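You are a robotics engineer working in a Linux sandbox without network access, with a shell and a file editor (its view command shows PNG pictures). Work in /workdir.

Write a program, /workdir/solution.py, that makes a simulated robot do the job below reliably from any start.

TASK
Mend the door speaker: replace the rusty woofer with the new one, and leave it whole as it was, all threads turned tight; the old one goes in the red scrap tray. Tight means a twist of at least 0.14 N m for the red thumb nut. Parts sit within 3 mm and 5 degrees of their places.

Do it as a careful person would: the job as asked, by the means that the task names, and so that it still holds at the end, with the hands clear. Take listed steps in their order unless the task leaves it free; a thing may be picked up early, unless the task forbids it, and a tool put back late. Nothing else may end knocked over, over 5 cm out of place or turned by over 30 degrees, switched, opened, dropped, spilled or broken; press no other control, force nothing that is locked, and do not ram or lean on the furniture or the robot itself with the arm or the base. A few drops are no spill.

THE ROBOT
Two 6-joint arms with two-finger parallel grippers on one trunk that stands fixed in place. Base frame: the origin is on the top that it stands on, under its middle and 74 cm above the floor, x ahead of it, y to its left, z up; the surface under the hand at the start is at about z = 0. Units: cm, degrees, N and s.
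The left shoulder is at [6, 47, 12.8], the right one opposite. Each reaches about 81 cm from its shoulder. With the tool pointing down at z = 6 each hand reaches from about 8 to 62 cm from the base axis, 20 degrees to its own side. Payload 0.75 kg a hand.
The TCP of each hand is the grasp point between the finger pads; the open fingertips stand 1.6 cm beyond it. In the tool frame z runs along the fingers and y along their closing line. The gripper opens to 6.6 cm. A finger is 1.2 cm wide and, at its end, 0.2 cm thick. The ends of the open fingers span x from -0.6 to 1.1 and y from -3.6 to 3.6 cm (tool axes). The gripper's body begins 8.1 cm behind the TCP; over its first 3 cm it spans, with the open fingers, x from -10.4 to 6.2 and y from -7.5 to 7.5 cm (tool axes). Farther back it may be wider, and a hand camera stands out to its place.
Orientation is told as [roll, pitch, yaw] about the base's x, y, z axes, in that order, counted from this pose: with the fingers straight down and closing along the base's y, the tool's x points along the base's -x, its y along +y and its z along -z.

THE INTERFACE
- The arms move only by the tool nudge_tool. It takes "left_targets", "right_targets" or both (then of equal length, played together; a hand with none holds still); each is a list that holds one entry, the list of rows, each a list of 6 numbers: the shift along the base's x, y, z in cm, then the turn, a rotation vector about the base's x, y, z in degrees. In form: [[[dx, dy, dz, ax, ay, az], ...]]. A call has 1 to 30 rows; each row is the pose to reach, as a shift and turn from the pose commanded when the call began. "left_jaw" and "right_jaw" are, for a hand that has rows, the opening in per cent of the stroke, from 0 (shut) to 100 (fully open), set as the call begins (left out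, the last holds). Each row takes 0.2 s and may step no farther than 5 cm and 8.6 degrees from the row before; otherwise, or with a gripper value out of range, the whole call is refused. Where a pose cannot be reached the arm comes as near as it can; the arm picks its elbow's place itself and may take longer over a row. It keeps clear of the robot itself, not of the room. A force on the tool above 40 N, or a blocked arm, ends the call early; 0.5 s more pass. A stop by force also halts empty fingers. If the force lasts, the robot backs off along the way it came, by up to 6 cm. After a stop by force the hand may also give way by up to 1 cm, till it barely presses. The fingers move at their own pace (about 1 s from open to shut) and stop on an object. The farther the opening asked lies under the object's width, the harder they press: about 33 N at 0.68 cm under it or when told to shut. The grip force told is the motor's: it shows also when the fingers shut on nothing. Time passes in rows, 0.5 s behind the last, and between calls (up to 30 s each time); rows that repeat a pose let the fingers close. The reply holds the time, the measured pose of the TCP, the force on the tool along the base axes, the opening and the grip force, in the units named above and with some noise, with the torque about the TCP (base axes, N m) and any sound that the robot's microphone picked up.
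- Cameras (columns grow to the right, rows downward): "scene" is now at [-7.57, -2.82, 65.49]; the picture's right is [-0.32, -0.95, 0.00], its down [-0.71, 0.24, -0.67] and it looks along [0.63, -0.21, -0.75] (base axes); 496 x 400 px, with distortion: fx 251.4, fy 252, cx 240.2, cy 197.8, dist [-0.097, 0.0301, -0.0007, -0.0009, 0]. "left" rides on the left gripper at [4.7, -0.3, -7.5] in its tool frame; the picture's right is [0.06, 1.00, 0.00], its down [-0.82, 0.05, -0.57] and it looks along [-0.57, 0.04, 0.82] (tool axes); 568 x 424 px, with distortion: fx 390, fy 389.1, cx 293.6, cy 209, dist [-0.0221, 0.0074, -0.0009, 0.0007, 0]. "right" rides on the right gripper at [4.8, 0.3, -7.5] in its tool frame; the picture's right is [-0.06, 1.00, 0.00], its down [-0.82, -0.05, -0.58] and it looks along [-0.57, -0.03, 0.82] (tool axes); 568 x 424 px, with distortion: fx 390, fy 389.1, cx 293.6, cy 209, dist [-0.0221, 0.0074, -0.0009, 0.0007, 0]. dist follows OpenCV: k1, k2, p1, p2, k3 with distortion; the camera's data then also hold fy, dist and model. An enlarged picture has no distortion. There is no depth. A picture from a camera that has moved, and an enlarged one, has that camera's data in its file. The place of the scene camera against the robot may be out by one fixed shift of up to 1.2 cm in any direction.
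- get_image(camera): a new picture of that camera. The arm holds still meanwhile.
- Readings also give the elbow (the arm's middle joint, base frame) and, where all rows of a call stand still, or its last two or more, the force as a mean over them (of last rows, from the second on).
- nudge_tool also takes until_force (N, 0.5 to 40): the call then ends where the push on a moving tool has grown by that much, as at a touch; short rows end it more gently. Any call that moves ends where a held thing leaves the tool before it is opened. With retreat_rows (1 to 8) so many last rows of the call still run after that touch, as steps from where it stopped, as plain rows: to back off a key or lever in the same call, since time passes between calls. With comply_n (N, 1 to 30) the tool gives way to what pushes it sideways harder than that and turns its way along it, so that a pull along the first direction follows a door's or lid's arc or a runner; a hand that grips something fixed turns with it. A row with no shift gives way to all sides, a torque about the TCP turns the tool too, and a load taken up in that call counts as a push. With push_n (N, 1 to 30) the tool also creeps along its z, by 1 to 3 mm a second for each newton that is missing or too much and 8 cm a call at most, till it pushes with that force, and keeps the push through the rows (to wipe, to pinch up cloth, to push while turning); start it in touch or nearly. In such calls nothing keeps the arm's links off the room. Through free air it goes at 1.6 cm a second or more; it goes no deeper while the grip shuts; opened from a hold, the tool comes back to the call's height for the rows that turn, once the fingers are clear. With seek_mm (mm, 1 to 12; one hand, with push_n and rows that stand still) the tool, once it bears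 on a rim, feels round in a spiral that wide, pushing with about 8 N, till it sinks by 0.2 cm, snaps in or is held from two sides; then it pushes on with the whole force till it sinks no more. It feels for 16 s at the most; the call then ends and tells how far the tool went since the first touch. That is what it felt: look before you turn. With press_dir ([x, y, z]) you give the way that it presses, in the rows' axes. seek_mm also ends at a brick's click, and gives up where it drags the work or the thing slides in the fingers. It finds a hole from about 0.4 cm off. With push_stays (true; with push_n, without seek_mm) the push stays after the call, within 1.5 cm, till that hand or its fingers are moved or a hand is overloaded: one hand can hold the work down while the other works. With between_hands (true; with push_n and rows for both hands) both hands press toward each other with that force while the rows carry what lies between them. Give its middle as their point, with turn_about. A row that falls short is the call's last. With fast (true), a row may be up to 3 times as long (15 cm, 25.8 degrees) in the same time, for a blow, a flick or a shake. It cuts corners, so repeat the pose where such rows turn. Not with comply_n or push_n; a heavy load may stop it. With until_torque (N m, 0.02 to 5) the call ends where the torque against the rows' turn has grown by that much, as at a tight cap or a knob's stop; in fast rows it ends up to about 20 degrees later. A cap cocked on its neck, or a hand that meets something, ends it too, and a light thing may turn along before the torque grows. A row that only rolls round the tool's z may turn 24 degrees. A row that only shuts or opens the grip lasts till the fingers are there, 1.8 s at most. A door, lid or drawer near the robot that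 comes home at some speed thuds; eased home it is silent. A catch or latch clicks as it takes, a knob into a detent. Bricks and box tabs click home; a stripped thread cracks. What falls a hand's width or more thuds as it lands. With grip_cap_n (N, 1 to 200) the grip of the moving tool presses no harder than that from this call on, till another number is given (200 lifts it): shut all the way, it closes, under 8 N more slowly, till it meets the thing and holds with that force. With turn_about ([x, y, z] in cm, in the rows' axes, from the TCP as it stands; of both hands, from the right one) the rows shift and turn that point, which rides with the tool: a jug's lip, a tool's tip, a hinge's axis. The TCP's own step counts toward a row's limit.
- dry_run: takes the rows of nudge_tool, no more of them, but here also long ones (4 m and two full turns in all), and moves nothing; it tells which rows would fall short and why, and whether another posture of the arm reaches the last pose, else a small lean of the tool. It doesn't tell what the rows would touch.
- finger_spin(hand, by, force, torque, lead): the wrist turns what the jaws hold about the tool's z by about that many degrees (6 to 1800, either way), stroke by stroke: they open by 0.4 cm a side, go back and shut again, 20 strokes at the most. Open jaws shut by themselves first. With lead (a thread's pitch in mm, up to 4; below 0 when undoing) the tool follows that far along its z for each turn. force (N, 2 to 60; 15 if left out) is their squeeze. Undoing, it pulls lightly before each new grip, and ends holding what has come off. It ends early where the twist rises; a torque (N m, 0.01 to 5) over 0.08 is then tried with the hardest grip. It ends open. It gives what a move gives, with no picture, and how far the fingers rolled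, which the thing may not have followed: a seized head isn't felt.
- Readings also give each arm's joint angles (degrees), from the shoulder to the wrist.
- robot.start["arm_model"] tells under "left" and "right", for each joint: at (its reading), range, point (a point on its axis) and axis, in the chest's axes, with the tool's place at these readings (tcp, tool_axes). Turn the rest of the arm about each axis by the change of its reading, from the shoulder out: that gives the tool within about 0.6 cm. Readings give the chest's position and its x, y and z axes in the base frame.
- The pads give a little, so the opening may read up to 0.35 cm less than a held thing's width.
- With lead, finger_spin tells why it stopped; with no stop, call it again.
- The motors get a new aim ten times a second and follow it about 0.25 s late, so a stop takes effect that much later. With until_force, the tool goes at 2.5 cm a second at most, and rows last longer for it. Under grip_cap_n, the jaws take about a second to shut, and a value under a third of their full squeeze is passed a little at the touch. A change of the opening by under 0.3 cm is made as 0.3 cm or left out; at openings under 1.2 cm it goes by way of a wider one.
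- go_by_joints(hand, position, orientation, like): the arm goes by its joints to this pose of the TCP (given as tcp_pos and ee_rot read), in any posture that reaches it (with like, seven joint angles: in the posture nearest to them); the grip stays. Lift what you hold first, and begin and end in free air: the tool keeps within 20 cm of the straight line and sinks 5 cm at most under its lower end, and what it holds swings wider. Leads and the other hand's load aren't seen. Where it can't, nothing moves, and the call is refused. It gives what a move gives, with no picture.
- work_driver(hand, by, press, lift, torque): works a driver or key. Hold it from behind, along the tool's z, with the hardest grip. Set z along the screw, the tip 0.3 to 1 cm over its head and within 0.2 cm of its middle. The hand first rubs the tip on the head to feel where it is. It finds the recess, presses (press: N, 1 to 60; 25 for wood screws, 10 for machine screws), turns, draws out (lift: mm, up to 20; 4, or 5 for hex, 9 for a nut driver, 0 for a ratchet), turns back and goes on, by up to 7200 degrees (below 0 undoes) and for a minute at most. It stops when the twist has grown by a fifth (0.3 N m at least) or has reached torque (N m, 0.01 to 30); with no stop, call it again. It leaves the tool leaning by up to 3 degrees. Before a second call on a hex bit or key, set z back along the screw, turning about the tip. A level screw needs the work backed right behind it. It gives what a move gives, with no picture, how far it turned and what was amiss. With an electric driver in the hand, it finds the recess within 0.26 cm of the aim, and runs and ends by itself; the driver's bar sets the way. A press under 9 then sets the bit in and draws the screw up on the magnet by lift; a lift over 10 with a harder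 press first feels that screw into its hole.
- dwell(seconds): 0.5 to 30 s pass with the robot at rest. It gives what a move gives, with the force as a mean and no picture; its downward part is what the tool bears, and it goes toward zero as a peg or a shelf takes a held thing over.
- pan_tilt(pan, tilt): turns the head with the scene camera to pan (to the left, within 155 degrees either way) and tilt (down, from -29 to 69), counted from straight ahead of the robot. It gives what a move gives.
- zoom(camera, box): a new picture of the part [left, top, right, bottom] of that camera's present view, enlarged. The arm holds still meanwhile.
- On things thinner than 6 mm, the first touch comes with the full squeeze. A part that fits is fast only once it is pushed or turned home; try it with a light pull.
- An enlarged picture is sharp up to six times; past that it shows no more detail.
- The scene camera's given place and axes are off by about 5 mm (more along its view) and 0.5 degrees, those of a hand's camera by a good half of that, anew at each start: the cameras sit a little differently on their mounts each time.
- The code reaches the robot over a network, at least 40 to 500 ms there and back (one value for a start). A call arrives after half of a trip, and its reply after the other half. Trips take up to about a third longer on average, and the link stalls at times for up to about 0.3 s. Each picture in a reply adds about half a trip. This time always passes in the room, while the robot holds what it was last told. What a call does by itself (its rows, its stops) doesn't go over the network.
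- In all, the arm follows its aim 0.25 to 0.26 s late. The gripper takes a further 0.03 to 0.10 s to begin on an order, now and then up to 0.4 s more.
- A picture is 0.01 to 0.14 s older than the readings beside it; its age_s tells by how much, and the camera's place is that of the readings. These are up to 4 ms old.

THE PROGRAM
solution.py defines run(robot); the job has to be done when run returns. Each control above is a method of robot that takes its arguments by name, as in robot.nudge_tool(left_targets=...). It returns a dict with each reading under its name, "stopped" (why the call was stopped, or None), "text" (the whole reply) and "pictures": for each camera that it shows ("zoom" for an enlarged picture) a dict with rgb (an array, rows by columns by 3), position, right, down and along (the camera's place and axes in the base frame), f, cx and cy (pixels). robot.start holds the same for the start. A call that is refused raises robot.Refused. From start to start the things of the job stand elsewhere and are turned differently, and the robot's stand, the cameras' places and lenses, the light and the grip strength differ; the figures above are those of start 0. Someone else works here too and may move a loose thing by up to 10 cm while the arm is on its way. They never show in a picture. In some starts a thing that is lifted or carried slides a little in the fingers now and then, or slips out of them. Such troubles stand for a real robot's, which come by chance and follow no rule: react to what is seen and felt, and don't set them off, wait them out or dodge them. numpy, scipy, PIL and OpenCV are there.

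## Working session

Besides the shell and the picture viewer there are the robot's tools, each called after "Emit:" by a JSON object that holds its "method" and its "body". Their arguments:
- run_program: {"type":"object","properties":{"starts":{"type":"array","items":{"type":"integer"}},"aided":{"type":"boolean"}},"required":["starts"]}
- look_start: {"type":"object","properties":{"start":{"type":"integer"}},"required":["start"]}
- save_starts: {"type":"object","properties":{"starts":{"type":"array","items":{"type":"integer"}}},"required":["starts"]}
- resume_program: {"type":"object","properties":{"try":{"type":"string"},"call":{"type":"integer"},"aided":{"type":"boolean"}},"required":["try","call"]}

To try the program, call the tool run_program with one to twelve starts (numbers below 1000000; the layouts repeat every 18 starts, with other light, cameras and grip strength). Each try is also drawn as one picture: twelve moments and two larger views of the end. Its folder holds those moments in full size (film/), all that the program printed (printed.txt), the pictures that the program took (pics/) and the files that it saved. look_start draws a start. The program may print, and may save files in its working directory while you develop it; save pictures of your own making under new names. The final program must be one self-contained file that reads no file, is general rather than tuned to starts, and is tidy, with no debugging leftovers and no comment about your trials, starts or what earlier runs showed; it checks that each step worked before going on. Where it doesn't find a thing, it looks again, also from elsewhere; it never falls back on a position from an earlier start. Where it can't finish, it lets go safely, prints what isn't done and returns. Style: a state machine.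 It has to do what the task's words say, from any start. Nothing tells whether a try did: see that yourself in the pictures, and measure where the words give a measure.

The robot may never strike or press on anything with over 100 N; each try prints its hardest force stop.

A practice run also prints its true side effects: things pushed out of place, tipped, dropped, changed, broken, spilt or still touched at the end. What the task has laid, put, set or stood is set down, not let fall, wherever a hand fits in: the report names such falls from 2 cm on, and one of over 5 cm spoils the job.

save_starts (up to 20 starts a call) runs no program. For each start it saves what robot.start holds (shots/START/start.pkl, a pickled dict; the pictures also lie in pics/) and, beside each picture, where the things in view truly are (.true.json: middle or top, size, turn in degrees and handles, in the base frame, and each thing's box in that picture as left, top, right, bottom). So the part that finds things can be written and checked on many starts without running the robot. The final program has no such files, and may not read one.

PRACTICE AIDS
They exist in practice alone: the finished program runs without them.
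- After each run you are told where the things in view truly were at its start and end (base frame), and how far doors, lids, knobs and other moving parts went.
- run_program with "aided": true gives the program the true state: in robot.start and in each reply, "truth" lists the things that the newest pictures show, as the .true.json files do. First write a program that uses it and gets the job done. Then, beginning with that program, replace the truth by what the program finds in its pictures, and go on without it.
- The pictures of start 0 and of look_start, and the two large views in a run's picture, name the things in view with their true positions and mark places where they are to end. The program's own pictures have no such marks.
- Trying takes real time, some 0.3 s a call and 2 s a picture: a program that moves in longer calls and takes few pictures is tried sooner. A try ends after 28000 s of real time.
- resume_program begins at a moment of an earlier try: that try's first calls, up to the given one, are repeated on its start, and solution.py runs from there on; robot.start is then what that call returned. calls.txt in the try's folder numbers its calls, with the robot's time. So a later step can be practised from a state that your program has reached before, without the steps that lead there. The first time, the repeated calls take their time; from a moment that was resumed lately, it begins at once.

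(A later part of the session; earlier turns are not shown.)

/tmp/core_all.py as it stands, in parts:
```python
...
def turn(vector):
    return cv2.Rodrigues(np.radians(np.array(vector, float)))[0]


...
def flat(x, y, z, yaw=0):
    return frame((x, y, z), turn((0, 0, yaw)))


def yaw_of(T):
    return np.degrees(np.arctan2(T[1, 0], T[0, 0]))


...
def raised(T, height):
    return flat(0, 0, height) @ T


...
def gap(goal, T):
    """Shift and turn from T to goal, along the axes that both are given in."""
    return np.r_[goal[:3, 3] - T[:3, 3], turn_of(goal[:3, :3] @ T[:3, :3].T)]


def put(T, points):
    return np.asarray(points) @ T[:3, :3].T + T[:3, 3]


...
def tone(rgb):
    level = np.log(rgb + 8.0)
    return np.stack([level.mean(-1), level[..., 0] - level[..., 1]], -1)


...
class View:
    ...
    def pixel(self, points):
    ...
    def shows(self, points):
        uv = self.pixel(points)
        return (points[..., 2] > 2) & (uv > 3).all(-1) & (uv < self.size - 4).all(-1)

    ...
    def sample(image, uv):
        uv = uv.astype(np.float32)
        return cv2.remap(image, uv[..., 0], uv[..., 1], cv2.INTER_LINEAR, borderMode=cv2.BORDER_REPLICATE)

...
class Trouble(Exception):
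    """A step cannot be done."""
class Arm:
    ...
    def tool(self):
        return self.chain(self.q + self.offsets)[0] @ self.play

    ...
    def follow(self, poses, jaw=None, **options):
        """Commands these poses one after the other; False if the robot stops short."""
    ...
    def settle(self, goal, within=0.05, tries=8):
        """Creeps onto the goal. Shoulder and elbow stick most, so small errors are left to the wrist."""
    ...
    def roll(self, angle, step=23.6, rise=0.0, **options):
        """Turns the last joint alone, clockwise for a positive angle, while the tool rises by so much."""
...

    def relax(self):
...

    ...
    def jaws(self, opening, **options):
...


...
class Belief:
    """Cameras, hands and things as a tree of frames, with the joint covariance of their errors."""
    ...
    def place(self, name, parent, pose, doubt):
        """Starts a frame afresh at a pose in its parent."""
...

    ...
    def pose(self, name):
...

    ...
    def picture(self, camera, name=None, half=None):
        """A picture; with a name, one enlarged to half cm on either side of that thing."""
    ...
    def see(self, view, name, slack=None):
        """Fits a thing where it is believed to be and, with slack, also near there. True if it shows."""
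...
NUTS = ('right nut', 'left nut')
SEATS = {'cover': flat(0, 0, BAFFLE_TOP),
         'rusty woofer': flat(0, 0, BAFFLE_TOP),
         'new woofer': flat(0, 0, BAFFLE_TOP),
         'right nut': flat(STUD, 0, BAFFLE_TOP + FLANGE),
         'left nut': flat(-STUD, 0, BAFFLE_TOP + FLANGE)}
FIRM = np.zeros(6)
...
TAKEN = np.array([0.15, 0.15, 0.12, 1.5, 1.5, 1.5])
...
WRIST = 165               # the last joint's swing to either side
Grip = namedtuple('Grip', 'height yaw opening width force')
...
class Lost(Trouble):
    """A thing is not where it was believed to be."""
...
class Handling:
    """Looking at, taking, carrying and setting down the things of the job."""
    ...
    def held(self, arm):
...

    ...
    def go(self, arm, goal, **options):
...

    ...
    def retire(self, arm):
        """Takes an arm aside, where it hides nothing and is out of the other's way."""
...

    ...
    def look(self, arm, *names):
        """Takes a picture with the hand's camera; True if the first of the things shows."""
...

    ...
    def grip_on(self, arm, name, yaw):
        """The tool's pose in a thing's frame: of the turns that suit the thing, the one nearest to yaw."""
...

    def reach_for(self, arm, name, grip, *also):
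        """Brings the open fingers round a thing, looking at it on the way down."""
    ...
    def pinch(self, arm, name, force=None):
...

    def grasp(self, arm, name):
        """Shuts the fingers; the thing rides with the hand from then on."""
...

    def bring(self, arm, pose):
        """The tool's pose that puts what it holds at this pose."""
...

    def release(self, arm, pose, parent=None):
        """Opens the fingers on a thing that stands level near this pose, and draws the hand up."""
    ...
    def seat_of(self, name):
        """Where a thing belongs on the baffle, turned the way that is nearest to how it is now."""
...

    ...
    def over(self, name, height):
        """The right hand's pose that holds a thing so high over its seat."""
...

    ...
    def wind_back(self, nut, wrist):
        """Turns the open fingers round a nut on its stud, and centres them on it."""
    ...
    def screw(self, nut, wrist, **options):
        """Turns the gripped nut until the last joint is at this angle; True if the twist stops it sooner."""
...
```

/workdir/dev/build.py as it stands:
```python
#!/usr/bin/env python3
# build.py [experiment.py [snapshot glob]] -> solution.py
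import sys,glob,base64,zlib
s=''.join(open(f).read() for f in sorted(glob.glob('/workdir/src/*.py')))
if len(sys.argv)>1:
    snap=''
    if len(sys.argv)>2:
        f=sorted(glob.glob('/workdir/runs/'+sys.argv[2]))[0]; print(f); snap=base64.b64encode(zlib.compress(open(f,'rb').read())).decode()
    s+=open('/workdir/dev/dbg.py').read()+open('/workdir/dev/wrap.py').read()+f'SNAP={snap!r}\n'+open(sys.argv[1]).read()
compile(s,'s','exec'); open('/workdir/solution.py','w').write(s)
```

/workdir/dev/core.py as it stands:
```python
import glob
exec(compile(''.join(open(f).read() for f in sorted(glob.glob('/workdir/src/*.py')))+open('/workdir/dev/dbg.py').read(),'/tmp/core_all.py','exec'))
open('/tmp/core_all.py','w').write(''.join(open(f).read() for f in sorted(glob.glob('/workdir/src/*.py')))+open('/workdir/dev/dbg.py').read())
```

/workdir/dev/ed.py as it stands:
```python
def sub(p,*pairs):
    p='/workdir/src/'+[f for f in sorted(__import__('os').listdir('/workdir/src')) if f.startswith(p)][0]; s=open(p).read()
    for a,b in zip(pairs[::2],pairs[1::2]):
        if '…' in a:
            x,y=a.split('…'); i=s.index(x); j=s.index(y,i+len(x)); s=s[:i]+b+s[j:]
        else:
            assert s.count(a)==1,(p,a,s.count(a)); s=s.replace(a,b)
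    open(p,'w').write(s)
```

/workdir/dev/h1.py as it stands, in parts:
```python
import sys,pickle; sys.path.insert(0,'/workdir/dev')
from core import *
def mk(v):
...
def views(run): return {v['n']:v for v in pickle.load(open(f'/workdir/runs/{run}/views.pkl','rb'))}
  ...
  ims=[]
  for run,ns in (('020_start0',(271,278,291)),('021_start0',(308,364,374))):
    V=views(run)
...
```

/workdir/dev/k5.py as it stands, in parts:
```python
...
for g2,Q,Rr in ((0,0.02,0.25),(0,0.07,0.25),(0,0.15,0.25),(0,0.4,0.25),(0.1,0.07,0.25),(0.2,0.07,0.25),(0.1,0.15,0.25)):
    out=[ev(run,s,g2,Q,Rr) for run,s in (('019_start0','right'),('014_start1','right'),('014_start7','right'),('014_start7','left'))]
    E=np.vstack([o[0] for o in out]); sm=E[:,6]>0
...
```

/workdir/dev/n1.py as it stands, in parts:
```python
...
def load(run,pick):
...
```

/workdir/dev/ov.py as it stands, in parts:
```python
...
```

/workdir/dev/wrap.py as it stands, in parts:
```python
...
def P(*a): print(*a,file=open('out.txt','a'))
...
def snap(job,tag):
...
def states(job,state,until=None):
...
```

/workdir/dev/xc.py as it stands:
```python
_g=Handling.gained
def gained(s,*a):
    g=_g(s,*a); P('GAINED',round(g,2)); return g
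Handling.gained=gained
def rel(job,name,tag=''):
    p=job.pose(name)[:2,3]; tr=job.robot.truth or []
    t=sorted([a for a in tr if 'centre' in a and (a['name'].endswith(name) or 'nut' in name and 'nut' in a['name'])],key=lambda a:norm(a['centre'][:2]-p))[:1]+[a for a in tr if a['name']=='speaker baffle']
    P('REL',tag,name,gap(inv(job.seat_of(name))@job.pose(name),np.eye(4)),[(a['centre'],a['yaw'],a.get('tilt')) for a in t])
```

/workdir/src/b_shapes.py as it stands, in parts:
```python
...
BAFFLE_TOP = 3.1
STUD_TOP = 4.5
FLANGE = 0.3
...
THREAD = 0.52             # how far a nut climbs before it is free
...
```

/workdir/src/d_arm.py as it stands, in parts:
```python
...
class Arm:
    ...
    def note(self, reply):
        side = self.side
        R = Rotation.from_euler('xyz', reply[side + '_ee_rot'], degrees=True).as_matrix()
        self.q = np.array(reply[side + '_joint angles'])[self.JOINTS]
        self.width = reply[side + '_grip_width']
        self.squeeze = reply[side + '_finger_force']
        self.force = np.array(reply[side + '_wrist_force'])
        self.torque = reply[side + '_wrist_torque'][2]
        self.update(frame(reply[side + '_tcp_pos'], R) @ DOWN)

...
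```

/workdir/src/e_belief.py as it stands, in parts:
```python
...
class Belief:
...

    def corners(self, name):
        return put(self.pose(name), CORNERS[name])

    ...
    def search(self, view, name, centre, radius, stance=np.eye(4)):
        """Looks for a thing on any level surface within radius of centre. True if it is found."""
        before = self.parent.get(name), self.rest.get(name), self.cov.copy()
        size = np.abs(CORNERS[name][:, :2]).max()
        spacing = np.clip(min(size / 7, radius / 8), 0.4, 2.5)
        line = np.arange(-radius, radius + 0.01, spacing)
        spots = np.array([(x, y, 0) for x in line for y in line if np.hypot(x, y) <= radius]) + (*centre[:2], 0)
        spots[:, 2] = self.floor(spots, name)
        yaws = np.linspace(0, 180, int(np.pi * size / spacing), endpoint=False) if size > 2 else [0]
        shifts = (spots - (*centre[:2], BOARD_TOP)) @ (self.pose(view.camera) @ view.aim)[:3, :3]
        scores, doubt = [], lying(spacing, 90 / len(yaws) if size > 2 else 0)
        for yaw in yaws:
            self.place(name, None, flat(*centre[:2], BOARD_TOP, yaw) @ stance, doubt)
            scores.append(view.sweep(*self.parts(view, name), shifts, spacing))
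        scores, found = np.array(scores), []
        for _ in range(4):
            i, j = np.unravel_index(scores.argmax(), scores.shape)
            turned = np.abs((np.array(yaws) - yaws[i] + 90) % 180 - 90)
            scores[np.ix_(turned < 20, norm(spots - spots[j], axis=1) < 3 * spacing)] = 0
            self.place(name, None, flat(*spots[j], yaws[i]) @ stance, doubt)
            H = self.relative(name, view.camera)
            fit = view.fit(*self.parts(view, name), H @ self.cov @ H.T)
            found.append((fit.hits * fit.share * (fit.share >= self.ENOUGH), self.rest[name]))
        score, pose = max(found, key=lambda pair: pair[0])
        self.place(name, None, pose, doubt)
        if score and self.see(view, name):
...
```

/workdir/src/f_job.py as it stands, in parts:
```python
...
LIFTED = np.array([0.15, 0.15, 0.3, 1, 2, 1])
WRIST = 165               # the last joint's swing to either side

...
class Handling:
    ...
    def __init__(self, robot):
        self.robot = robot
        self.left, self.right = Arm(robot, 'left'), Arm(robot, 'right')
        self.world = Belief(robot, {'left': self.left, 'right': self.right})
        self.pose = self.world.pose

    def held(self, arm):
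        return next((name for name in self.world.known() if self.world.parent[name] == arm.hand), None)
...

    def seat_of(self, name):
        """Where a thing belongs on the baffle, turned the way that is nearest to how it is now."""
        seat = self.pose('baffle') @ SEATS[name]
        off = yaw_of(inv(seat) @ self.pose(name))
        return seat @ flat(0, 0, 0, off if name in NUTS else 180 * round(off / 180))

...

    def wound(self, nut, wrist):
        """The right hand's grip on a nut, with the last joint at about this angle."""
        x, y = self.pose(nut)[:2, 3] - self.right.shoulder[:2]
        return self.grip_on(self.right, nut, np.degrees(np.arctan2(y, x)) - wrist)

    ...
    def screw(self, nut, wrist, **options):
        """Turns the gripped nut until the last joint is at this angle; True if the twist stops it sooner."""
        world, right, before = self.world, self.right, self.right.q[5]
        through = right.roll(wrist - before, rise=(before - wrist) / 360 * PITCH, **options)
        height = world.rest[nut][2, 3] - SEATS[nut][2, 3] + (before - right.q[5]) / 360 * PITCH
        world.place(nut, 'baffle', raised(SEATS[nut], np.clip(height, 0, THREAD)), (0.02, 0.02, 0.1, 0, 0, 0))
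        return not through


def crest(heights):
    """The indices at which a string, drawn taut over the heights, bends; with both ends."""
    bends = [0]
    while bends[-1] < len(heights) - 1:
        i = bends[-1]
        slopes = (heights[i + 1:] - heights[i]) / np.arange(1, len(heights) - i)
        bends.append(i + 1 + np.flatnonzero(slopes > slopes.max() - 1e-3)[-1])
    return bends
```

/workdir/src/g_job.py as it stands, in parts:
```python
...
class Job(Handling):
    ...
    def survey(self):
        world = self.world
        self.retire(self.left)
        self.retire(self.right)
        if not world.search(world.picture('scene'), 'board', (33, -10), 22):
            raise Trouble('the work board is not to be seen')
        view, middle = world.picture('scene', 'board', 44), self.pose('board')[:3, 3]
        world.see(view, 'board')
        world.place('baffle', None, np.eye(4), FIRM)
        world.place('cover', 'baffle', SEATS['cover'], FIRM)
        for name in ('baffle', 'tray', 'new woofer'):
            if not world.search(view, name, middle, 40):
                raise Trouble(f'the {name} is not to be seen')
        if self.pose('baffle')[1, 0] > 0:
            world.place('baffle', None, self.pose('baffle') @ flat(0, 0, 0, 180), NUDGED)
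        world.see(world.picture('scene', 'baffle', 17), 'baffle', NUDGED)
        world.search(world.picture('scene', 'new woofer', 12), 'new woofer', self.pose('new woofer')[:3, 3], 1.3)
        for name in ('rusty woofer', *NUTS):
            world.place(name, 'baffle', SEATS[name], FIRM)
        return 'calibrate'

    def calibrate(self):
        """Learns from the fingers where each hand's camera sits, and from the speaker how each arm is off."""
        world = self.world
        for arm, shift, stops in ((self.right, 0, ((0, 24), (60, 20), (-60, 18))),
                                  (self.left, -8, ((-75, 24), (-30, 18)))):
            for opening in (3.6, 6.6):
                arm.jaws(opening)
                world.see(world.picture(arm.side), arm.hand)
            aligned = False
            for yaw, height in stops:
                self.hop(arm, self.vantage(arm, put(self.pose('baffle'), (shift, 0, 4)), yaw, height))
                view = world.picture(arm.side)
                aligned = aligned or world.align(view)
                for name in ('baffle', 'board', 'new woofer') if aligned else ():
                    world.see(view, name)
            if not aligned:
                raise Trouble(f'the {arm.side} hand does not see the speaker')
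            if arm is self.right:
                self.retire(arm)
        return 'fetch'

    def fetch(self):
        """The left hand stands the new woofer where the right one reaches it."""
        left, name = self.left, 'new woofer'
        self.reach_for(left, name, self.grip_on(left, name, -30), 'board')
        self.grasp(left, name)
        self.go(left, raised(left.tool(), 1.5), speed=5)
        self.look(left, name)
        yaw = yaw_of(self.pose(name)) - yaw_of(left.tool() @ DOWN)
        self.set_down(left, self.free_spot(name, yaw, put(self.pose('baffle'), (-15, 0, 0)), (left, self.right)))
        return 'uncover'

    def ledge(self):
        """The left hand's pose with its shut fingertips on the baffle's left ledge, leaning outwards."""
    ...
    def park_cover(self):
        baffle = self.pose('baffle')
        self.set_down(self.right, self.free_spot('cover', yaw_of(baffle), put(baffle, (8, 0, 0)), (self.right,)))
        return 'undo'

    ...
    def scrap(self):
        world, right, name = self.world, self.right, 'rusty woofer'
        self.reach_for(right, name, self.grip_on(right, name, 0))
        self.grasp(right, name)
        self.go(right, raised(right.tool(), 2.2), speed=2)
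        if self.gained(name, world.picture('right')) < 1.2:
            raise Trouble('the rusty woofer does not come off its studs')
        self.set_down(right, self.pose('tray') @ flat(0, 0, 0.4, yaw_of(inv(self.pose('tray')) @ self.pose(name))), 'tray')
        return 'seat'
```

```bash
cd /workdir; python3 - <<'EOF'
import sys; sys.path.insert(0,'dev')
from ed import sub
sub('d',"        self.torque = reply[side + '_wrist_torque'][2]\n","        self.torque = np.dot(reply[side + '_wrist_torque'], R[:, 2])\n")
sub('e',"    def corners(self, name):",'''    def label_upright(self, view):
        """Whether the longer line of print on the new woofer's label is on the side of its +y."""
        x, y = np.meshgrid(np.linspace(-1.4, 1.4, 57), np.linspace(-0.8, 0.8, 33))
        T = inv(self.pose(view.camera) @ view.aim) @ self.pose('new woofer')
        ink = tone(view.sample(view.soft, view.pixel(put(T, np.stack([x, y, 0 * x + 4.85], -1)))))[..., 1]
        return (np.abs(np.gradient(ink, axis=1)) * (np.abs(x) > 1.0) * y).sum() > 0

    def corners(self, name):''',
"        yaws = np.linspace(0, 180, int(np.pi * size / spacing), endpoint=False) if size > 2 else [0]\n",
"        yaws = np.linspace(-90, 90, int(np.pi * size / spacing), endpoint=False) if size > 2 else [0]\n        yaws = yaws + (yaw_of(self.pose(name)) if name in self.rest else np.float64(-90))\n",
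"(np.array(yaws) - yaws[i] + 90)","(yaws - yaws[i] + 90)")
sub('f',"Grip = namedtuple…\n\nclass Lost",'''Grip = namedtuple('Grip', 'height yaw opening width')


def grip_for(name):
    """The TCP's height and turn on a thing, the opening to come with, and the width then held."""
    if name == 'cover':
        return Grip(7.9, 0, 4.0, 1.35)
    return Grip(2.5, 0, 3.2, 2.05) if name in NUTS else Grip(4.4, 90, 6.6, 5.4)
''',
"    def pinch(self, arm, name, force=None):…\n            arm.jaws(grip.opening)",'''    def pinch(self, arm, name):
        grip = grip_for(name)
        if abs(arm.jaws(0) - grip.width) > 0.4:''',
"    def set_down(…\n    def gained",'''    def carry(self, arm, pose):
        """Takes what the hand holds to this pose; a nut that stays on the baffle goes straight, to stay low."""
        goal = self.bring(arm, pose)
        near = self.held(arm) in NUTS and norm(gap(goal, arm.tool())[:2]) < 6
        (self.go if near else self.hop)(arm, goal, speed=8)

    def set_down(self, arm, pose, ground='board', parent=None):
        """Carries what the hand holds to a free spot and stands it there."""
        name = self.held(arm)
        self.carry(arm, raised(pose, 1.8 if name in NUTS else 1.3))
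        self.look(arm, name, ground)
        self.go(arm, self.bring(arm, raised(pose, 0.3)), speed=3)
        self.go(arm, self.bring(arm, raised(pose, -0.2)), speed=2)
        self.release(arm, pose, parent)
        if not self.look(arm, name):
            raise Lost(name)
''',
"    def seat_of(…\n    def height",'''    def seat_of(self, name):
        """Where a thing belongs on the baffle; a nut keeps its turn."""
        seat = self.pose('baffle') @ SEATS[name]
        return seat @ flat(0, 0, 0, yaw_of(inv(seat) @ self.pose(name))) if name in NUTS else seat
''',
"    def wound(",'''    def onto_stud(self, name, tip):
        """Lines a held thing up with the studs, whose tips are so high over its seat, and lowers it past them."""
        right = self.right
        self.carry(right, raised(self.seat_of(name), tip + 0.8))
        for _ in range(4):
            for height in (tip + 0.5, tip + 0.25, tip + 0.25):
                if not self.look(right, name, 'baffle'):
                    raise Lost(name)
                right.settle(self.over(name, height), 0.05)
            self.go(right, self.over(name, tip - 0.8), speed=1.5)
            self.look(right, name, 'baffle')
            if self.height(name) < tip - 0.35:
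                return
            self.go(right, self.over(name, tip + 0.6), speed=2)
        raise Trouble(f'the {name} does not go over the stud')

    def wound(''',
"        return not through\n",'''        return not through

    def draw_tight(self, nut, friction):
        """Turns a nut on by small steps; True once the twist, less the wrist's friction, is high enough."""
        self.wind_back(nut, 0)
        self.pinch(self.right, nut)
        twists = []
        for _ in range(20):
            self.right.follow([self.right.command @ flat(0, 0, 0, 3)] * 2)
            twists.append(self.right.torque - friction)
            if len(twists) >= 3 and np.mean(twists[-3:]) > TIGHT:
                return True
        return False
''',
"WRIST = 165 ","TIGHT = 0.24              # N m, well over the 0.14 asked for, as the reading is rough\nWRIST = 165 ",
"        self.pose = self.world.pose\n","        self.pose = self.world.pose\n        self.tight = set()\n")
sub('g',"        world.place('baffle', None, np.eye(4), FIRM)","        world.place('baffle', None, self.pose('board'), FIRM)",
"        if self.pose('baffle')[1, 0] > 0:…        world.see(world.picture('scene', 'baffle', 17)","",
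"        return 'fetch'\n",'''        return 'decide'

    def decide(self):
        """Names the next step from what sits where."""
        parent = self.world.parent
        on = {name for name in SEATS if parent[name] == 'baffle'}
        if 'new woofer' not in on:
            if norm(self.pose('new woofer')[:2, 3] - self.right.shoulder[:2]) > 58:
                return 'fetch'
            if 'cover' in on:
                return 'uncover'
            if on & set(NUTS):
                return 'undo'
            return 'seat' if parent['rusty woofer'] == 'tray' else 'scrap'
        for nut in NUTS:
            if nut not in self.tight:
                return 'tighten' if nut in on else 'start nut'
        return 'inspect' if 'cover' in on else 'close'
''',
"        return 'uncover'\n\n    def ledge","        return 'decide'\n\n    def ledge",
"(self.right,)))\n        return 'undo'","(self.right,)))\n        return 'decide'",
"        nut = next((nut for nut in NUTS…        self.reach_for(right, nut","        nut = next(nut for nut in NUTS if world.parent[nut] == 'baffle')\n",
"        right.roll(-140…\n    def scrap","""        self.set_down(right, flat(*spot, yaw_of(self.pose(nut)) - 15), 'baffle')
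        return 'decide'
""",
"        self.set_down(right, self.pose('tray')…        return 'seat'",'''        tray = self.pose('tray')
        self.set_down(right, tray @ flat(0, 0, 0.4, yaw_of(inv(tray) @ self.pose(name))), 'tray', 'tray')
''',
"        return 'seat'\n",'''        return 'decide'

    def seat(self):
        """Puts the new woofer over the studs, with its label the way up that the leaflet shows."""
        world, right, name = self.world, self.right, 'new woofer'
        self.retire(self.left)
        self.reach_for(right, name, self.grip_on(right, name, 0), 'board')
        self.grasp(right, name)
        view = world.picture('right')
        world.see(view, name)
        if not world.label_upright(view):
            world.place(name, right.hand, world.rest[name] @ flat(0, 0, 0, 180), TAKEN)
        self.go(right, raised(right.tool(), 1.2), speed=5)
        self.look(right, name)
        self.onto_stud(name, STUD_TOP - BAFFLE_TOP)
        self.go(right, self.over(name, -0.15), speed=1.5)
        self.look(right, name, 'baffle')
        if self.height(name) > 0.25:
            raise Trouble('the new woofer does not go down on the baffle')
        self.release(right, self.seat_of(name), 'baffle')
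        if not self.look(right, 'baffle'):
            raise Lost('baffle')
        return 'decide'

    def start_nut(self):
        """Sets a nut on its stud and gives it the first turn."""
        right, nut = self.right, next(nut for nut in NUTS if nut not in self.tight)
        self.reach_for(right, nut, self.wound(nut, -150), 'baffle')
        self.grasp(right, nut)
        self.go(right, raised(right.tool(), 2.0), speed=4)
        self.look(right, nut, 'baffle')
        self.onto_stud(nut, STUD_TOP - BAFFLE_TOP - FLANGE)
        self.world.place(nut, 'baffle', raised(SEATS[nut], THREAD), FIRM)
        self.screw(nut, WRIST, step=12, until_torque=0.1)
        return 'tighten'

    def tighten(self):
        """Runs a nut down stroke by stroke until it bears, and draws it tight."""
        right, nut = self.right, next(nut for nut in NUTS if nut not in self.tight)
        if norm(gap(self.pose(nut), right.tool())[:3]) > 3.5:
            self.reach_for(right, nut, self.wound(nut, -150))
        running = []
        for _ in range(12):
            self.wind_back(nut, -WRIST)
            self.pinch(right, nut)
            stopped = self.screw(nut, WRIST, step=12, until_torque=0.1)
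            friction = np.clip(np.median(running), 0.02, 0.12) if running else 0.07
            if not stopped and right.torque < friction + 0.1:
                running.append(right.torque)
            elif self.draw_tight(nut, friction):
                break
        else:
            raise Trouble(f'the {nut} does not get tight')
        right.relax()
        right.jaws(grip_for(nut).opening)
        self.go(right, raised(right.tool(), 3), speed=6)
        self.tight.add(nut)
        return 'decide'
''')
EOF
cat > /tmp/x.py <<'EOF'
_o=Handling.onto_stud
def onto(s,name,tip):
    _o(s,name,tip); rel(s,name,'onto')
Handling.onto_stud=onto
_d=Handling.draw_tight
def dt(s,nut,f):
    rel(s,nut,f'bear {f:.2f}'); ok=_d(s,nut,f); rel(s,nut,f'tight {ok}'); return ok
Handling.draw_tight=dt
_l=Belief.label_upright
def lu(s,v):
    ok=_l(s,v); P('LABEL',ok); return ok
Belief.label_upright=lu
EOF
cat /tmp/x.py >> dev/xc.py; cat > /tmp/x.py <<'EOF'
def experiment(job,state):
    s=states(job,state,'close'); snap(job,s)
EOF
cat dev/xc.py /tmp/x.py > dev/x8.py; python3 dev/build.py dev/x8.py; sed -n 1,60p src/g_job.py | head -30
cat > /tmp/t.py <<'EOF'
import sys; sys.path.insert(0,'/workdir/dev')
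from h1 import *
for run in ('020_start0','014_start0','014_start1','014_start7'):
  for n,v in views(run).items():
    if not v['seen'] or v['cam']=='scene': continue
    T=v['seen'][-1][2].get('new woofer')
    if T is None or norm(put(T,(0,0,4.85)))>15 : continue
    view=mk(v)
    if not view.shows(put(T,(0,0,4.85))): continue
    x, y = np.meshgrid(np.linspace(-1.4, 1.4, 57), np.linspace(-0.8, 0.8, 33))
    ink = tone(view.sample(view.soft, view.pixel(put(T, np.stack([x, y, 0 * x + 4.85], -1)))))[..., 1]
    g=np.abs(np.gradient(ink, axis=1)) * (np.abs(x) > 1.0)
    print(run,n,v['cam'],round((g*y).sum()/(g*abs(y)).sum(),2))
EOF
python3 /tmp/t.py
```

```text
# ---------------------------------------------------------------- the job

class Job(Handling):
    """The states. Each does one step, checks it and names the next."""

    def survey(self):
        world = self.world
        self.retire(self.left)
        self.retire(self.right)
        if not world.search(world.picture('scene'), 'board', (33, -10), 22):
            raise Trouble('the work board is not to be seen')
        view, middle = world.picture('scene', 'board', 44), self.pose('board')[:3, 3]
        world.see(view, 'board')
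        world.place('baffle', None, self.pose('board'), FIRM)
        world.place('cover', 'baffle', SEATS['cover'], FIRM)
        for name in ('baffle', 'tray', 'new woofer'):
            if not world.search(view, name, middle, 40):
                raise Trouble(f'the {name} is not to be seen')
        world.see(world.picture('scene', 'baffle', 17), 'baffle', NUDGED)
        world.search(world.picture('scene', 'new woofer', 12), 'new woofer', self.pose('new woofer')[:3, 3], 1.3)
        for name in ('rusty woofer', *NUTS):
            world.place(name, 'baffle', SEATS[name], FIRM)
        return 'calibrate'

    def calibrate(self):
        """Learns from the fingers where each hand's camera sits, and from the speaker how each arm is off."""
        world = self.world
        for arm, shift, stops in ((self.right, 0, ((0, 24), (60, 20), (-60, 18))),
020_start0 271 right -0.51
020_start0 273 right -0.61
020_start0 278 right -0.55
020_start0 284 right -0.47
020_start0 286 right -0.42
020_start0 289 right -0.36
020_start0 291 right -0.34
020_start0 293 right -0.4
020_start0 295 right -0.36
020_start0 297 right -0.38
020_start0 302 right -0.38
014_start0 30 left -0.5
014_start0 32 left -0.55
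014_start0 39 left -0.51
014_start0 43 left -0.39
014_start0 49 left -0.74
014_start1 30 left -0.77
014_start1 33 left -0.79
014_start1 40 left -0.66
014_start1 43 left -0.55
014_start1 49 left -0.65
014_start1 53 left 0.69
014_start7 30 left 0.65
014_start7 34 left 0.64
014_start7 41 left 0.52
014_start7 47 left 0.49
014_start7 53 left 0.72
```

Emit:
{"method": "run_program", "body": {"starts": [0,2,7], "aided": true}}

```text
start 0: the program ran to its end; ended at 7 s after 5 calls; force stops 0; side effects: none; picture: runs/023_start0/film.png
truly, at the start (base frame, cm): new woofer middle [35.9, 11.7, 3.6], turned -9.0 degrees; grey splash cover middle [33.8, -14.8, 8.1], turned -90.0 degrees; scrap top [37.8, -39.1, 1.6], turned -90.0 degrees; green work shorts middle [33.2, 33.1, 3.4], its own corners (two of the hem, then the upper outer ends) [[32.2, 28.5, 0.1], [45.1, 29.4, 0.1], [45.0, 39.8, 0.5], [30.2, 42.4, 0.2]], the middle of its top edge [40.8, 35.1, 0.1], 18% lying open; red scrap tray middle [37.8, -39.1, 2.6], turned -90.0 degrees; speaker baffle middle [33.8, -14.8, 3.5], turned -90.0 degrees; green work board middle [35.8, -14.8, 0.6], turned -90.0 degrees
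truly, at the end (base frame, cm): new woofer middle [35.9, 11.7, 3.6], turned -9.0 degrees; grey splash cover middle [33.8, -14.8, 8.1], turned -90.0 degrees; scrap top [37.8, -39.1, 1.6], turned -90.0 degrees; green work shorts middle [33.2, 33.1, 3.4], its own corners (two of the hem, then the upper outer ends) [[32.2, 28.5, 0.1], [45.1, 29.4, 0.1], [45.0, 39.8, 0.5], [30.2, 42.4, 0.2]], the middle of its top edge [40.8, 35.1, 0.1], 18% lying open; red scrap tray middle [37.8, -39.1, 2.6], turned -90.0 degrees; speaker baffle middle [33.8, -14.8, 3.5], turned -90.0 degrees; green work board middle [35.8, -14.8, 0.6], turned -90.0 degrees
Traceback (most recent call last):
  File "solution.py", line 1302, in run
    experiment(job,state)
    ~~~~~~~~~~^^^^^^^^^^^
  File "solution.py", line 1336, in experiment
    s=states(job,state,'close'); snap(job,s)
  File "solution.py", line 1309, in states
    snap(job,state); state=getattr(job,state.replace(' ','_'))()
                           ~~~~~~~~~~~~~~~~~~~~~~~~~~~~~~~~~~~^^
  File "solution.py", line 1031, in survey
    raise Trouble(f'the {name} is not to be seen')
<run_path>.Trouble: the new woofer is not to be seen

start 2: the program ran to its end; ended at 0 s after 0 calls; force stops 0; side effects: none; picture: runs/023_start2/film.png
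truly, at the start (base frame, cm): new woofer middle [37.7, 5.8, 3.6], turned 78.0 degrees; grey splash cover middle [33.8, -14.8, 8.1], turned -90.0 degrees; scrap top [37.8, -39.1, 1.6], turned -90.0 degrees; speaker baffle middle [33.8, -14.8, 3.5], turned -90.0 degrees; red scrap tray middle [37.8, -39.1, 2.6], turned -90.0 degrees; green work board middle [35.8, -14.8, 0.6], turned -90.0 degrees; green work shorts middle [33.2, 33.1, 3.4], its own corners (two of the hem, then the upper outer ends) [[32.2, 28.5, 0.1], [45.1, 29.4, 0.1], [45.0, 39.8, 0.5], [30.2, 42.4, 0.2]], the middle of its top edge [40.8, 35.1, 0.1], 18% lying open; speaker leaflet middle [62.8, -14.5, 13.3], turned -92.0 degrees
truly, at the end (base frame, cm): new woofer middle [37.7, 5.8, 3.6], turned 78.0 degrees; grey splash cover middle [33.8, -14.8, 8.1], turned -90.0 degrees; scrap top [37.8, -39.1, 1.6], turned -90.0 degrees; speaker baffle middle [33.8, -14.8, 3.5], turned -90.0 degrees; red scrap tray middle [37.8, -39.1, 2.6], turned -90.0 degrees; green work board middle [35.8, -14.8, 0.6], turned -90.0 degrees; green work shorts middle [33.2, 33.1, 3.4], its own corners (two of the hem, then the upper outer ends) [[32.2, 28.5, 0.1], [45.1, 29.4, 0.1], [45.0, 39.8, 0.5], [30.2, 42.4, 0.2]], the middle of its top edge [40.8, 35.1, 0.1], 18% lying open; speaker leaflet middle [62.8, -14.5, 13.3], turned -92.0 degrees
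~~^^
  File "solution.py", line 1021, in survey
    self.retire(self.left)
    ~~~~~~~~~~~^^^^^^^^^^^
  File "solution.py", line 830, in retire
    self.hop(arm, aside)
    ~~~~~~~~^^^^^^^^^^^^
  File "solution.py", line 809, in hop
    way, q, change = goal[:3, 3] - here[:3, 3], arm.q + arm.offsets, arm.change_for(goal)
                                                                     ~~~~~~~~~~~~~~^^^^^^
  File "solution.py", line 450, in change_for
    raise Trouble(f'the {self.side} arm cannot reach {goal[:3, 3].round(1)}')
<run_path>.Trouble: the left arm cannot reach [27.  42.  28.8]

start 7: the program ran to its end; ended at 1007 s after 558 calls; force stops 0; side effects: none; picture: runs/023_start7/film.png
truly, at the start (base frame, cm): new woofer middle [36.5, 17.8, 3.6], turned 114.0 degrees; grey splash cover middle [33.8, -9.8, 8.1], turned -90.0 degrees; scrap top [37.8, -34.1, 1.6], turned -90.0 degrees; speaker baffle middle [33.8, -9.8, 3.5], turned -90.0 degrees; green work board middle [35.8, -9.8, 0.6], turned -90.0 degrees; red scrap tray middle [37.8, -34.1, 2.6], turned -90.0 degrees; speaker leaflet middle [61.9, -7.2, 13.3], turned -91.0 degrees; green work shorts middle [33.2, 38.1, 3.4], its own corners (two of the hem, then the upper outer ends) [[32.2, 33.5, 0.1], [45.1, 34.4, 0.1], [45.0, 44.9, 0.5], [30.2, 47.4, 0.2]], the middle of its top edge [40.8, 40.1, 0.1], 18% lying open
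truly, at the end (base frame, cm): new woofer middle [33.0, -10.4, 6.7], turned -91.0 degrees; red thumb nut middle [33.1, -3.6, 5.9], turned -9.0 degrees; red thumb nut middle [33.0, -17.2, 5.8], turned -38.0 degrees; grey splash cover middle [13.6, -17.7, 3.8], turned -89.0 degrees; rusty woofer middle [38.1, -34.3, 4.0], turned -90.0 degrees; scrap top [37.8, -34.1, 1.6], turned -90.0 degrees; speaker baffle middle [33.1, -10.4, 3.5], turned -91.0 degrees; green work board middle [35.8, -9.8, 0.6], turned -90.0 degrees; green work shorts middle [33.2, 38.1, 3.4], its own corners (two of the hem, then the upper outer ends) [[32.2, 33.5, 0.1], [45.1, 34.4, 0.1], [45.0, 44.9, 0.5], [30.2, 47.4, 0.2]], the middle of its top edge [40.8, 40.1, 0.1], 18% lying open; speaker leaflet middle [61.9, -7.2, 13.3], turned -91.0 degrees; red scrap tray middle [37.8, -34.1, 2.6], turned -90.0 degrees
```

```bash
cd /workdir; cat > dev/lg.sh <<'EOF'
#!/bin/bash
# lg.sh RUNGLOB [extra regex]
for d in /workdir/runs/$1; do echo "## $(basename $d)"; grep -E "^(GAINED|REL|LABEL|===|Trace|[A-Za-z_.]*(Error|Lost|Trouble|Refused)|REFUSED|SETBACK|     >|real${2:+|$2})|: NO" $d/out.txt | sed 's/offsets.*//; s/ d\[[^]]*\]//g; s/  */ /g' | cut -c1-${W:-170}; done
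EOF
chmod +x dev/lg.sh; dev/lg.sh '023*'
```

```text
## 023_start0
=== survey call 0 t 0.0 
Traceback (most recent call last):
=== end call 5 t 5.4 
real 14.306556701660156 cpu 7.604042462
## 023_start2
=== survey call 0 t 0.0 
Traceback (most recent call last):
=== end call 0 t 0.0 
real 0.02094554901123047 cpu 0.540019968
## 023_start7
=== survey call 0 t 0.0 
=== calibrate call 9 t 9.9 
 see 15 right new woofer: NO 0/0 -> [ 36.45 17.15 1.19 -0.01 0. -66.03]
 see 19 right new woofer: NO 0/0 -> [ 36.43 17.4 1.19 -0.01 -0. -66.47]
=== decide call 28 t 65.5 
=== fetch call 28 t 65.5 
 see 43 left board: NO 0/10 0/10 -> [ 35.79 -10.1 -0.01 0.01 0. -90.02]
=== decide call 50 t 100.8 
=== uncover call 50 t 100.8 
 > heard: pop
=== park cover call 74 t 150.3 
 see 79 right board: NO 0/0 0/0 -> [ 35.77 -10.1 -0.01 0.01 0. -90.07]
=== decide call 86 t 170.0 
=== undo call 86 t 170.0 
GAINED 1.18
=== decide call 153 t 295.2 
=== undo call 153 t 295.2 
GAINED 1.13
=== decide call 230 t 443.4 
=== scrap call 230 t 443.4 
GAINED 1.89
=== decide call 255 t 489.1 
=== seat call 255 t 489.1 
LABEL False
REL onto new woofer [-0.09 -0.02 0.88 0.3 0.32 -0.03] [([33.5, -9.9, 7.5], -90.0, 1), ([33.5, -10.0, 3.5], -90.0, 0)]
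=== decide call 297 t 552.7 
=== start nut call 297 t 552.7 
REL onto right nut [-0.03 0.08 0.54 0.07 0.45 -0. ] [([33.6, -16.8, 6.3], -1.0, 0), ([33.5, -10.0, 3.5], -90.0, 0)]
=== tighten call 363 t 636.4 
 > stopped in row 20 (right hand): the torque grew by the amount asked; the commanded pose is now the measured one
REL bear 0.08 right nut [ 0. -0. 0.2 0. 0. -0. ] [([33.3, -16.9, 6.1], -93.0, 0), ([33.4, -10.1, 3.5], -90.0, 0)]
REL tight False right nut [ 0. 0. 0.2 -0. -0. 0. ] [([33.3, -16.8, 6.1], -149.0, 0), ([33.4, -10.0, 3.5], -91.0, 0)]
REL bear 0.05 right nut [-0. 0. 0. -0. 0. 0.] [([33.2, -16.9, 5.8], -37.0, 0), ([33.3, -10.1, 3.5], -91.0, 0)]
REL tight True right nut [ 0. 0. 0. 0. -0. -0.] [([33.1, -17.0, 5.8], -39.0, 0), ([33.2, -10.2, 3.5], -91.0, 0)]
=== decide call 441 t 787.9 
=== start nut call 441 t 787.9 
REL onto left nut [ 0.01 0.04 0.42 0.22 -0.07 0. ] [([33.4, -3.3, 6.3], 9.0, 0), ([33.2, -10.1, 3.5], -91.0, 0)]
=== tighten call 468 t 836.8 
 > stopped in row 22 (right hand): the torque grew by the amount asked; the commanded pose is now the measured one
REL bear 0.07 left nut [ 0. 0. 0.37 0. -0. 0. ] [([33.4, -3.3, 6.2], -169.0, 0), ([33.2, -10.1, 3.5], -91.0, 0)]
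REL tight False left nut [-0. 0. 0.37 -0. 0. 0. ] [([33.4, -3.3, 6.2], 132.0, 0), ([33.2, -10.1, 3.5], -91.0, 0)]
 > stopped in row 5 (right hand): the torque grew by the amount asked; the commanded pose is now the measured one
REL bear 0.07 left nut [ 0. 0. 0. 0. -0. 0.] [([33.1, -3.6, 5.9], -4.0, 0), ([33.1, -10.4, 3.5], -91.0, 0)]
REL tight True left nut [ 0. -0. 0. -0. -0. -0.] [([33.1, -3.6, 5.9], -9.0, 0), ([33.1, -10.4, 3.5], -91.0, 0)]
=== decide call 558 t 1006.7 
=== close call 558 t 1006.7 
=== end call 558 t 1006.7 
real 1492.1602540016174 cpu 49.810860841
```

```bash
cd /workdir; grep -v miss runs/023_start0/out.txt | cut -c1-220 | head -14; python3 dev/ov.py 023_start0 2 900 0-9; python3 - <<'EOF'
import pickle
for s in range(18):
    d=pickle.load(open(f'/workdir/shots/{s}/start.pkl','rb'))
    print(s,d['left_tcp_pos'],d['left_ee_rot'],d['left_joint angles'],'|',d['right_tcp_pos'],d['right_joint angles'],d['head pan, tilt'])
print(d['arm_model']['left']['range'])
EOF
```

```text
=== survey call 0 t 0.0 offsets [0. 0. 0. 0. 0. 0.] [0. 0. 0. 0. 0. 0.]
 1 t2.8 nudge_ l {'rows': 11, 'to': [-12.79, -5.01, 8.48, -0.22, -0.99, 0.18]} p [27.09, 42.03, 28.71] [0.0, 0.1, 0.2] F [1.9, 0.4, -4.9] Tz -0.03 w 6.6 0.1 
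 2 t5.4 nudge_ r {'rows': 10, 'to': [-1.25, -11.01, -7.13, 0.04, -0.69, -0.03]} p [27.1, -41.81, 28.51] [0.0, 0.5, -0.1] F [7.3, 2.6, 6.4] Tz 0.01 w 6.6 0.1 
   see 3 scene board: ok 261/328 d[-0.8   0.94  0.6   0.14 -0.19  2.22] ->  [ 36.81 -16.22   0.    -0.    -0.   -90.03]
   see 5 scene board: ok 261/328 d[ 0.04 -0.2   0.09  0.22 -0.16 -0.11] ->  [ 36.44 -15.97   0.    -0.    -0.   -90.1 ]
   see 5 scene baffle: ok 585/602 d[ 0.14  0.25 -0.1   0.12 -0.19  4.15] ->  [ 34.38 -15.72   1.2   -0.    -0.   -90.29]
   see 5 scene tray: ok 141/162 d[ 0.61  0.15 -0.05 -0.07 -0.03 -0.22] ->  [ 38.43 -40.08   1.2    0.    -0.   179.83]
Traceback (most recent call last):
  File "solution.py", line 1302, in run
    experiment(job,state)
    ~~~~~~~~~~^^^^^^^^^^^
  File "solution.py", line 1336, in experiment
    s=states(job,state,'close'); snap(job,s)
  File "solution.py", line 1309, in states
2
0 [39.55, 47.04, 20.39] [-0.1, 0.6, -0.1] [-0.1, -3.9, 0.0, 99.1, 0.1, 85.4, -0.2] | [28.23, -30.92, 35.82] [36.0, -10.7, 0.0, 76.3, -0.1, 114.9, 35.8] [-18.5, 48.3]
1 [29.03, 1.15, 23.55] [0.7, 0.3, -0.1] [63.4, 40.3, 0.0, 26.7, 0.0, 113.8, 63.2] | [27.43, -31.66, 36.37] [35.7, -12.2, 0.0, 76.5, -0.1, 116.2, 35.5] [-15.0, 60.3]
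2 [29.04, 0.32, 22.91] [1.4, 0.6, -0.1] [63.7, 49.2, 0.0, 10.9, 0.0, 121.4, 63.6] | [39.06, -41.2, 28.48] [10.0, -3.2, 0.0, 82.9, -0.1, 100.9, 9.9] [-9.3, 57.2]
3 [39.67, 47.04, 28.13] [0.0, 0.4, -0.1] [0.0, -3.2, 0.0, 83.6, 0.0, 100.1, -0.1] | [32.49, -33.53, 28.53] [27.0, -10.6, 0.0, 90.8, 0.0, 100.4, 26.9] [-20.4, 61.6]
4 [29.01, 1.0, 23.54] [0.7, 0.3, 0.0] [63.4, 41.1, 0.0, 25.2, 0.0, 114.4, 63.3] | [29.83, -29.37, 33.7] [36.5, -8.1, 0.0, 78.0, 0.0, 110.6, 36.4] [-8.6, 66.9]
5 [39.67, 46.98, 28.31] [0.1, 0.5, 0.1] [0.1, -3.1, 0.0, 83.1, -0.1, 100.6, 0.1] | [34.97, -36.83, 28.74] [19.4, -8.6, 0.0, 88.3, -0.1, 100.9, 19.3] [-21.5, 57.4]
6 [30.07, 46.97, 32.45] [0.1, 0.4, 0.1] [0.1, -19.3, 0.0, 91.2, -0.1, 108.6, 0.1] | [28.66, -30.52, 32.82] [36.1, -11.7, 0.0, 83.4, 0.0, 108.8, 35.9] [-17.4, 50.0]
7 [29.05, 1.21, 23.57] [0.7, 0.3, 0.0] [63.3, 40.2, 0.0, 27.0, 0.0, 113.6, 63.3] | [29.29, -19.95, 27.63] [49.4, 0.5, 0.0, 80.1, -0.2, 99.8, 49.3] [-9.1, 52.2]
8 [29.03, 0.49, 23.51] [0.7, 0.4, -0.1] [63.6, 46.2, 0.0, 15.6, 0.0, 119.1, 63.5] | [33.48, -25.09, 23.73] [38.6, -1.1, 0.0, 89.5, 0.0, 92.3, 38.4] [-5.9, 50.9]
9 [28.95, 2.23, 23.61] [0.7, 0.3, 0.0] [62.9, 35.3, 0.0, 35.8, 0.0, 109.6, 62.8] | [30.57, -28.55, 33.82] [36.9, -5.9, 0.0, 75.3, 0.0, 111.1, 36.7] [-13.1, 60.4]
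10 [39.65, 46.97, 26.28] [0.1, 0.6, -0.2] [0.1, -3.6, 0.0, 87.6, -0.1, 96.7, -0.2] | [34.84, -38.47, 26.81] [16.4, -10.4, 0.0, 93.9, 0.1, 97.0, 16.2] [-9.1, 54.4]
11 [28.95, 2.39, 23.54] [0.7, 0.4, 0.0] [62.8, 34.7, 0.0, 37.0, 0.0, 109.2, 62.7] | [29.09, -30.07, 32.32] [36.2, -11.0, 0.0, 83.7, 0.0, 107.8, 36.1] [-21.1, 47.8]
12 [39.65, 47.02, 27.4] [0.1, 0.4, 0.0] [0.1, -3.4, 0.0, 85.2, -0.1, 98.7, 0.0] | [31.16, -33.88, 27.86] [27.4, -13.4, 0.0, 94.8, 0.2, 99.0, 27.3] [-18.4, 56.2]
13 [28.99, 0.83, 23.51] [0.7, 0.5, -0.1] [63.5, 42.5, 0.0, 22.7, 0.1, 115.7, 63.4] | [30.82, -28.32, 32.18] [37.0, -6.4, 0.0, 79.2, -0.1, 107.7, 36.7] [-5.7, 53.1]
14 [39.63, 47.07, 20.47] [0.0, 0.5, -0.1] [-0.1, -3.9, 0.0, 99.0, 0.0, 85.4, -0.2] | [28.11, -30.98, 34.17] [35.9, -12.2, 0.0, 81.2, 0.1, 111.5, 35.7] [-16.0, 66.0]
15 [39.71, 47.07, 29.25] [0.0, 0.6, -0.1] [-0.1, -2.6, 0.0, 80.7, 0.0, 102.5, -0.2] | [30.52, -39.02, 29.64] [18.0, -17.6, 0.0, 95.2, -0.1, 102.8, 17.9] [-10.4, 59.8]
16 [29.01, 1.69, 23.61] [0.6, 0.3, 0.1] [63.1, 37.5, 0.0, 31.8, 0.0, 111.4, 63.1] | [34.98, -36.69, 28.01] [19.6, -8.8, 0.0, 90.0, -0.1, 99.4, 19.4] [-18.9, 51.4]
17 [30.05, 47.03, 32.6] [0.1, 0.5, -0.1] [-0.1, -19.2, 0.0, 90.8, -0.1, 108.9, -0.3] | [27.61, -31.47, 33.07] [35.8, -14.2, 0.0, 85.4, -0.1, 109.3, 35.6] [-18.0, 55.0]
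[[-175.0, 175.0], [-104.0, 70.0], [0.0, 0.0], [2.0, 178.0], [-175.0, 175.0], [-105.0, 126.0], [-175.0, 175.0]]
```

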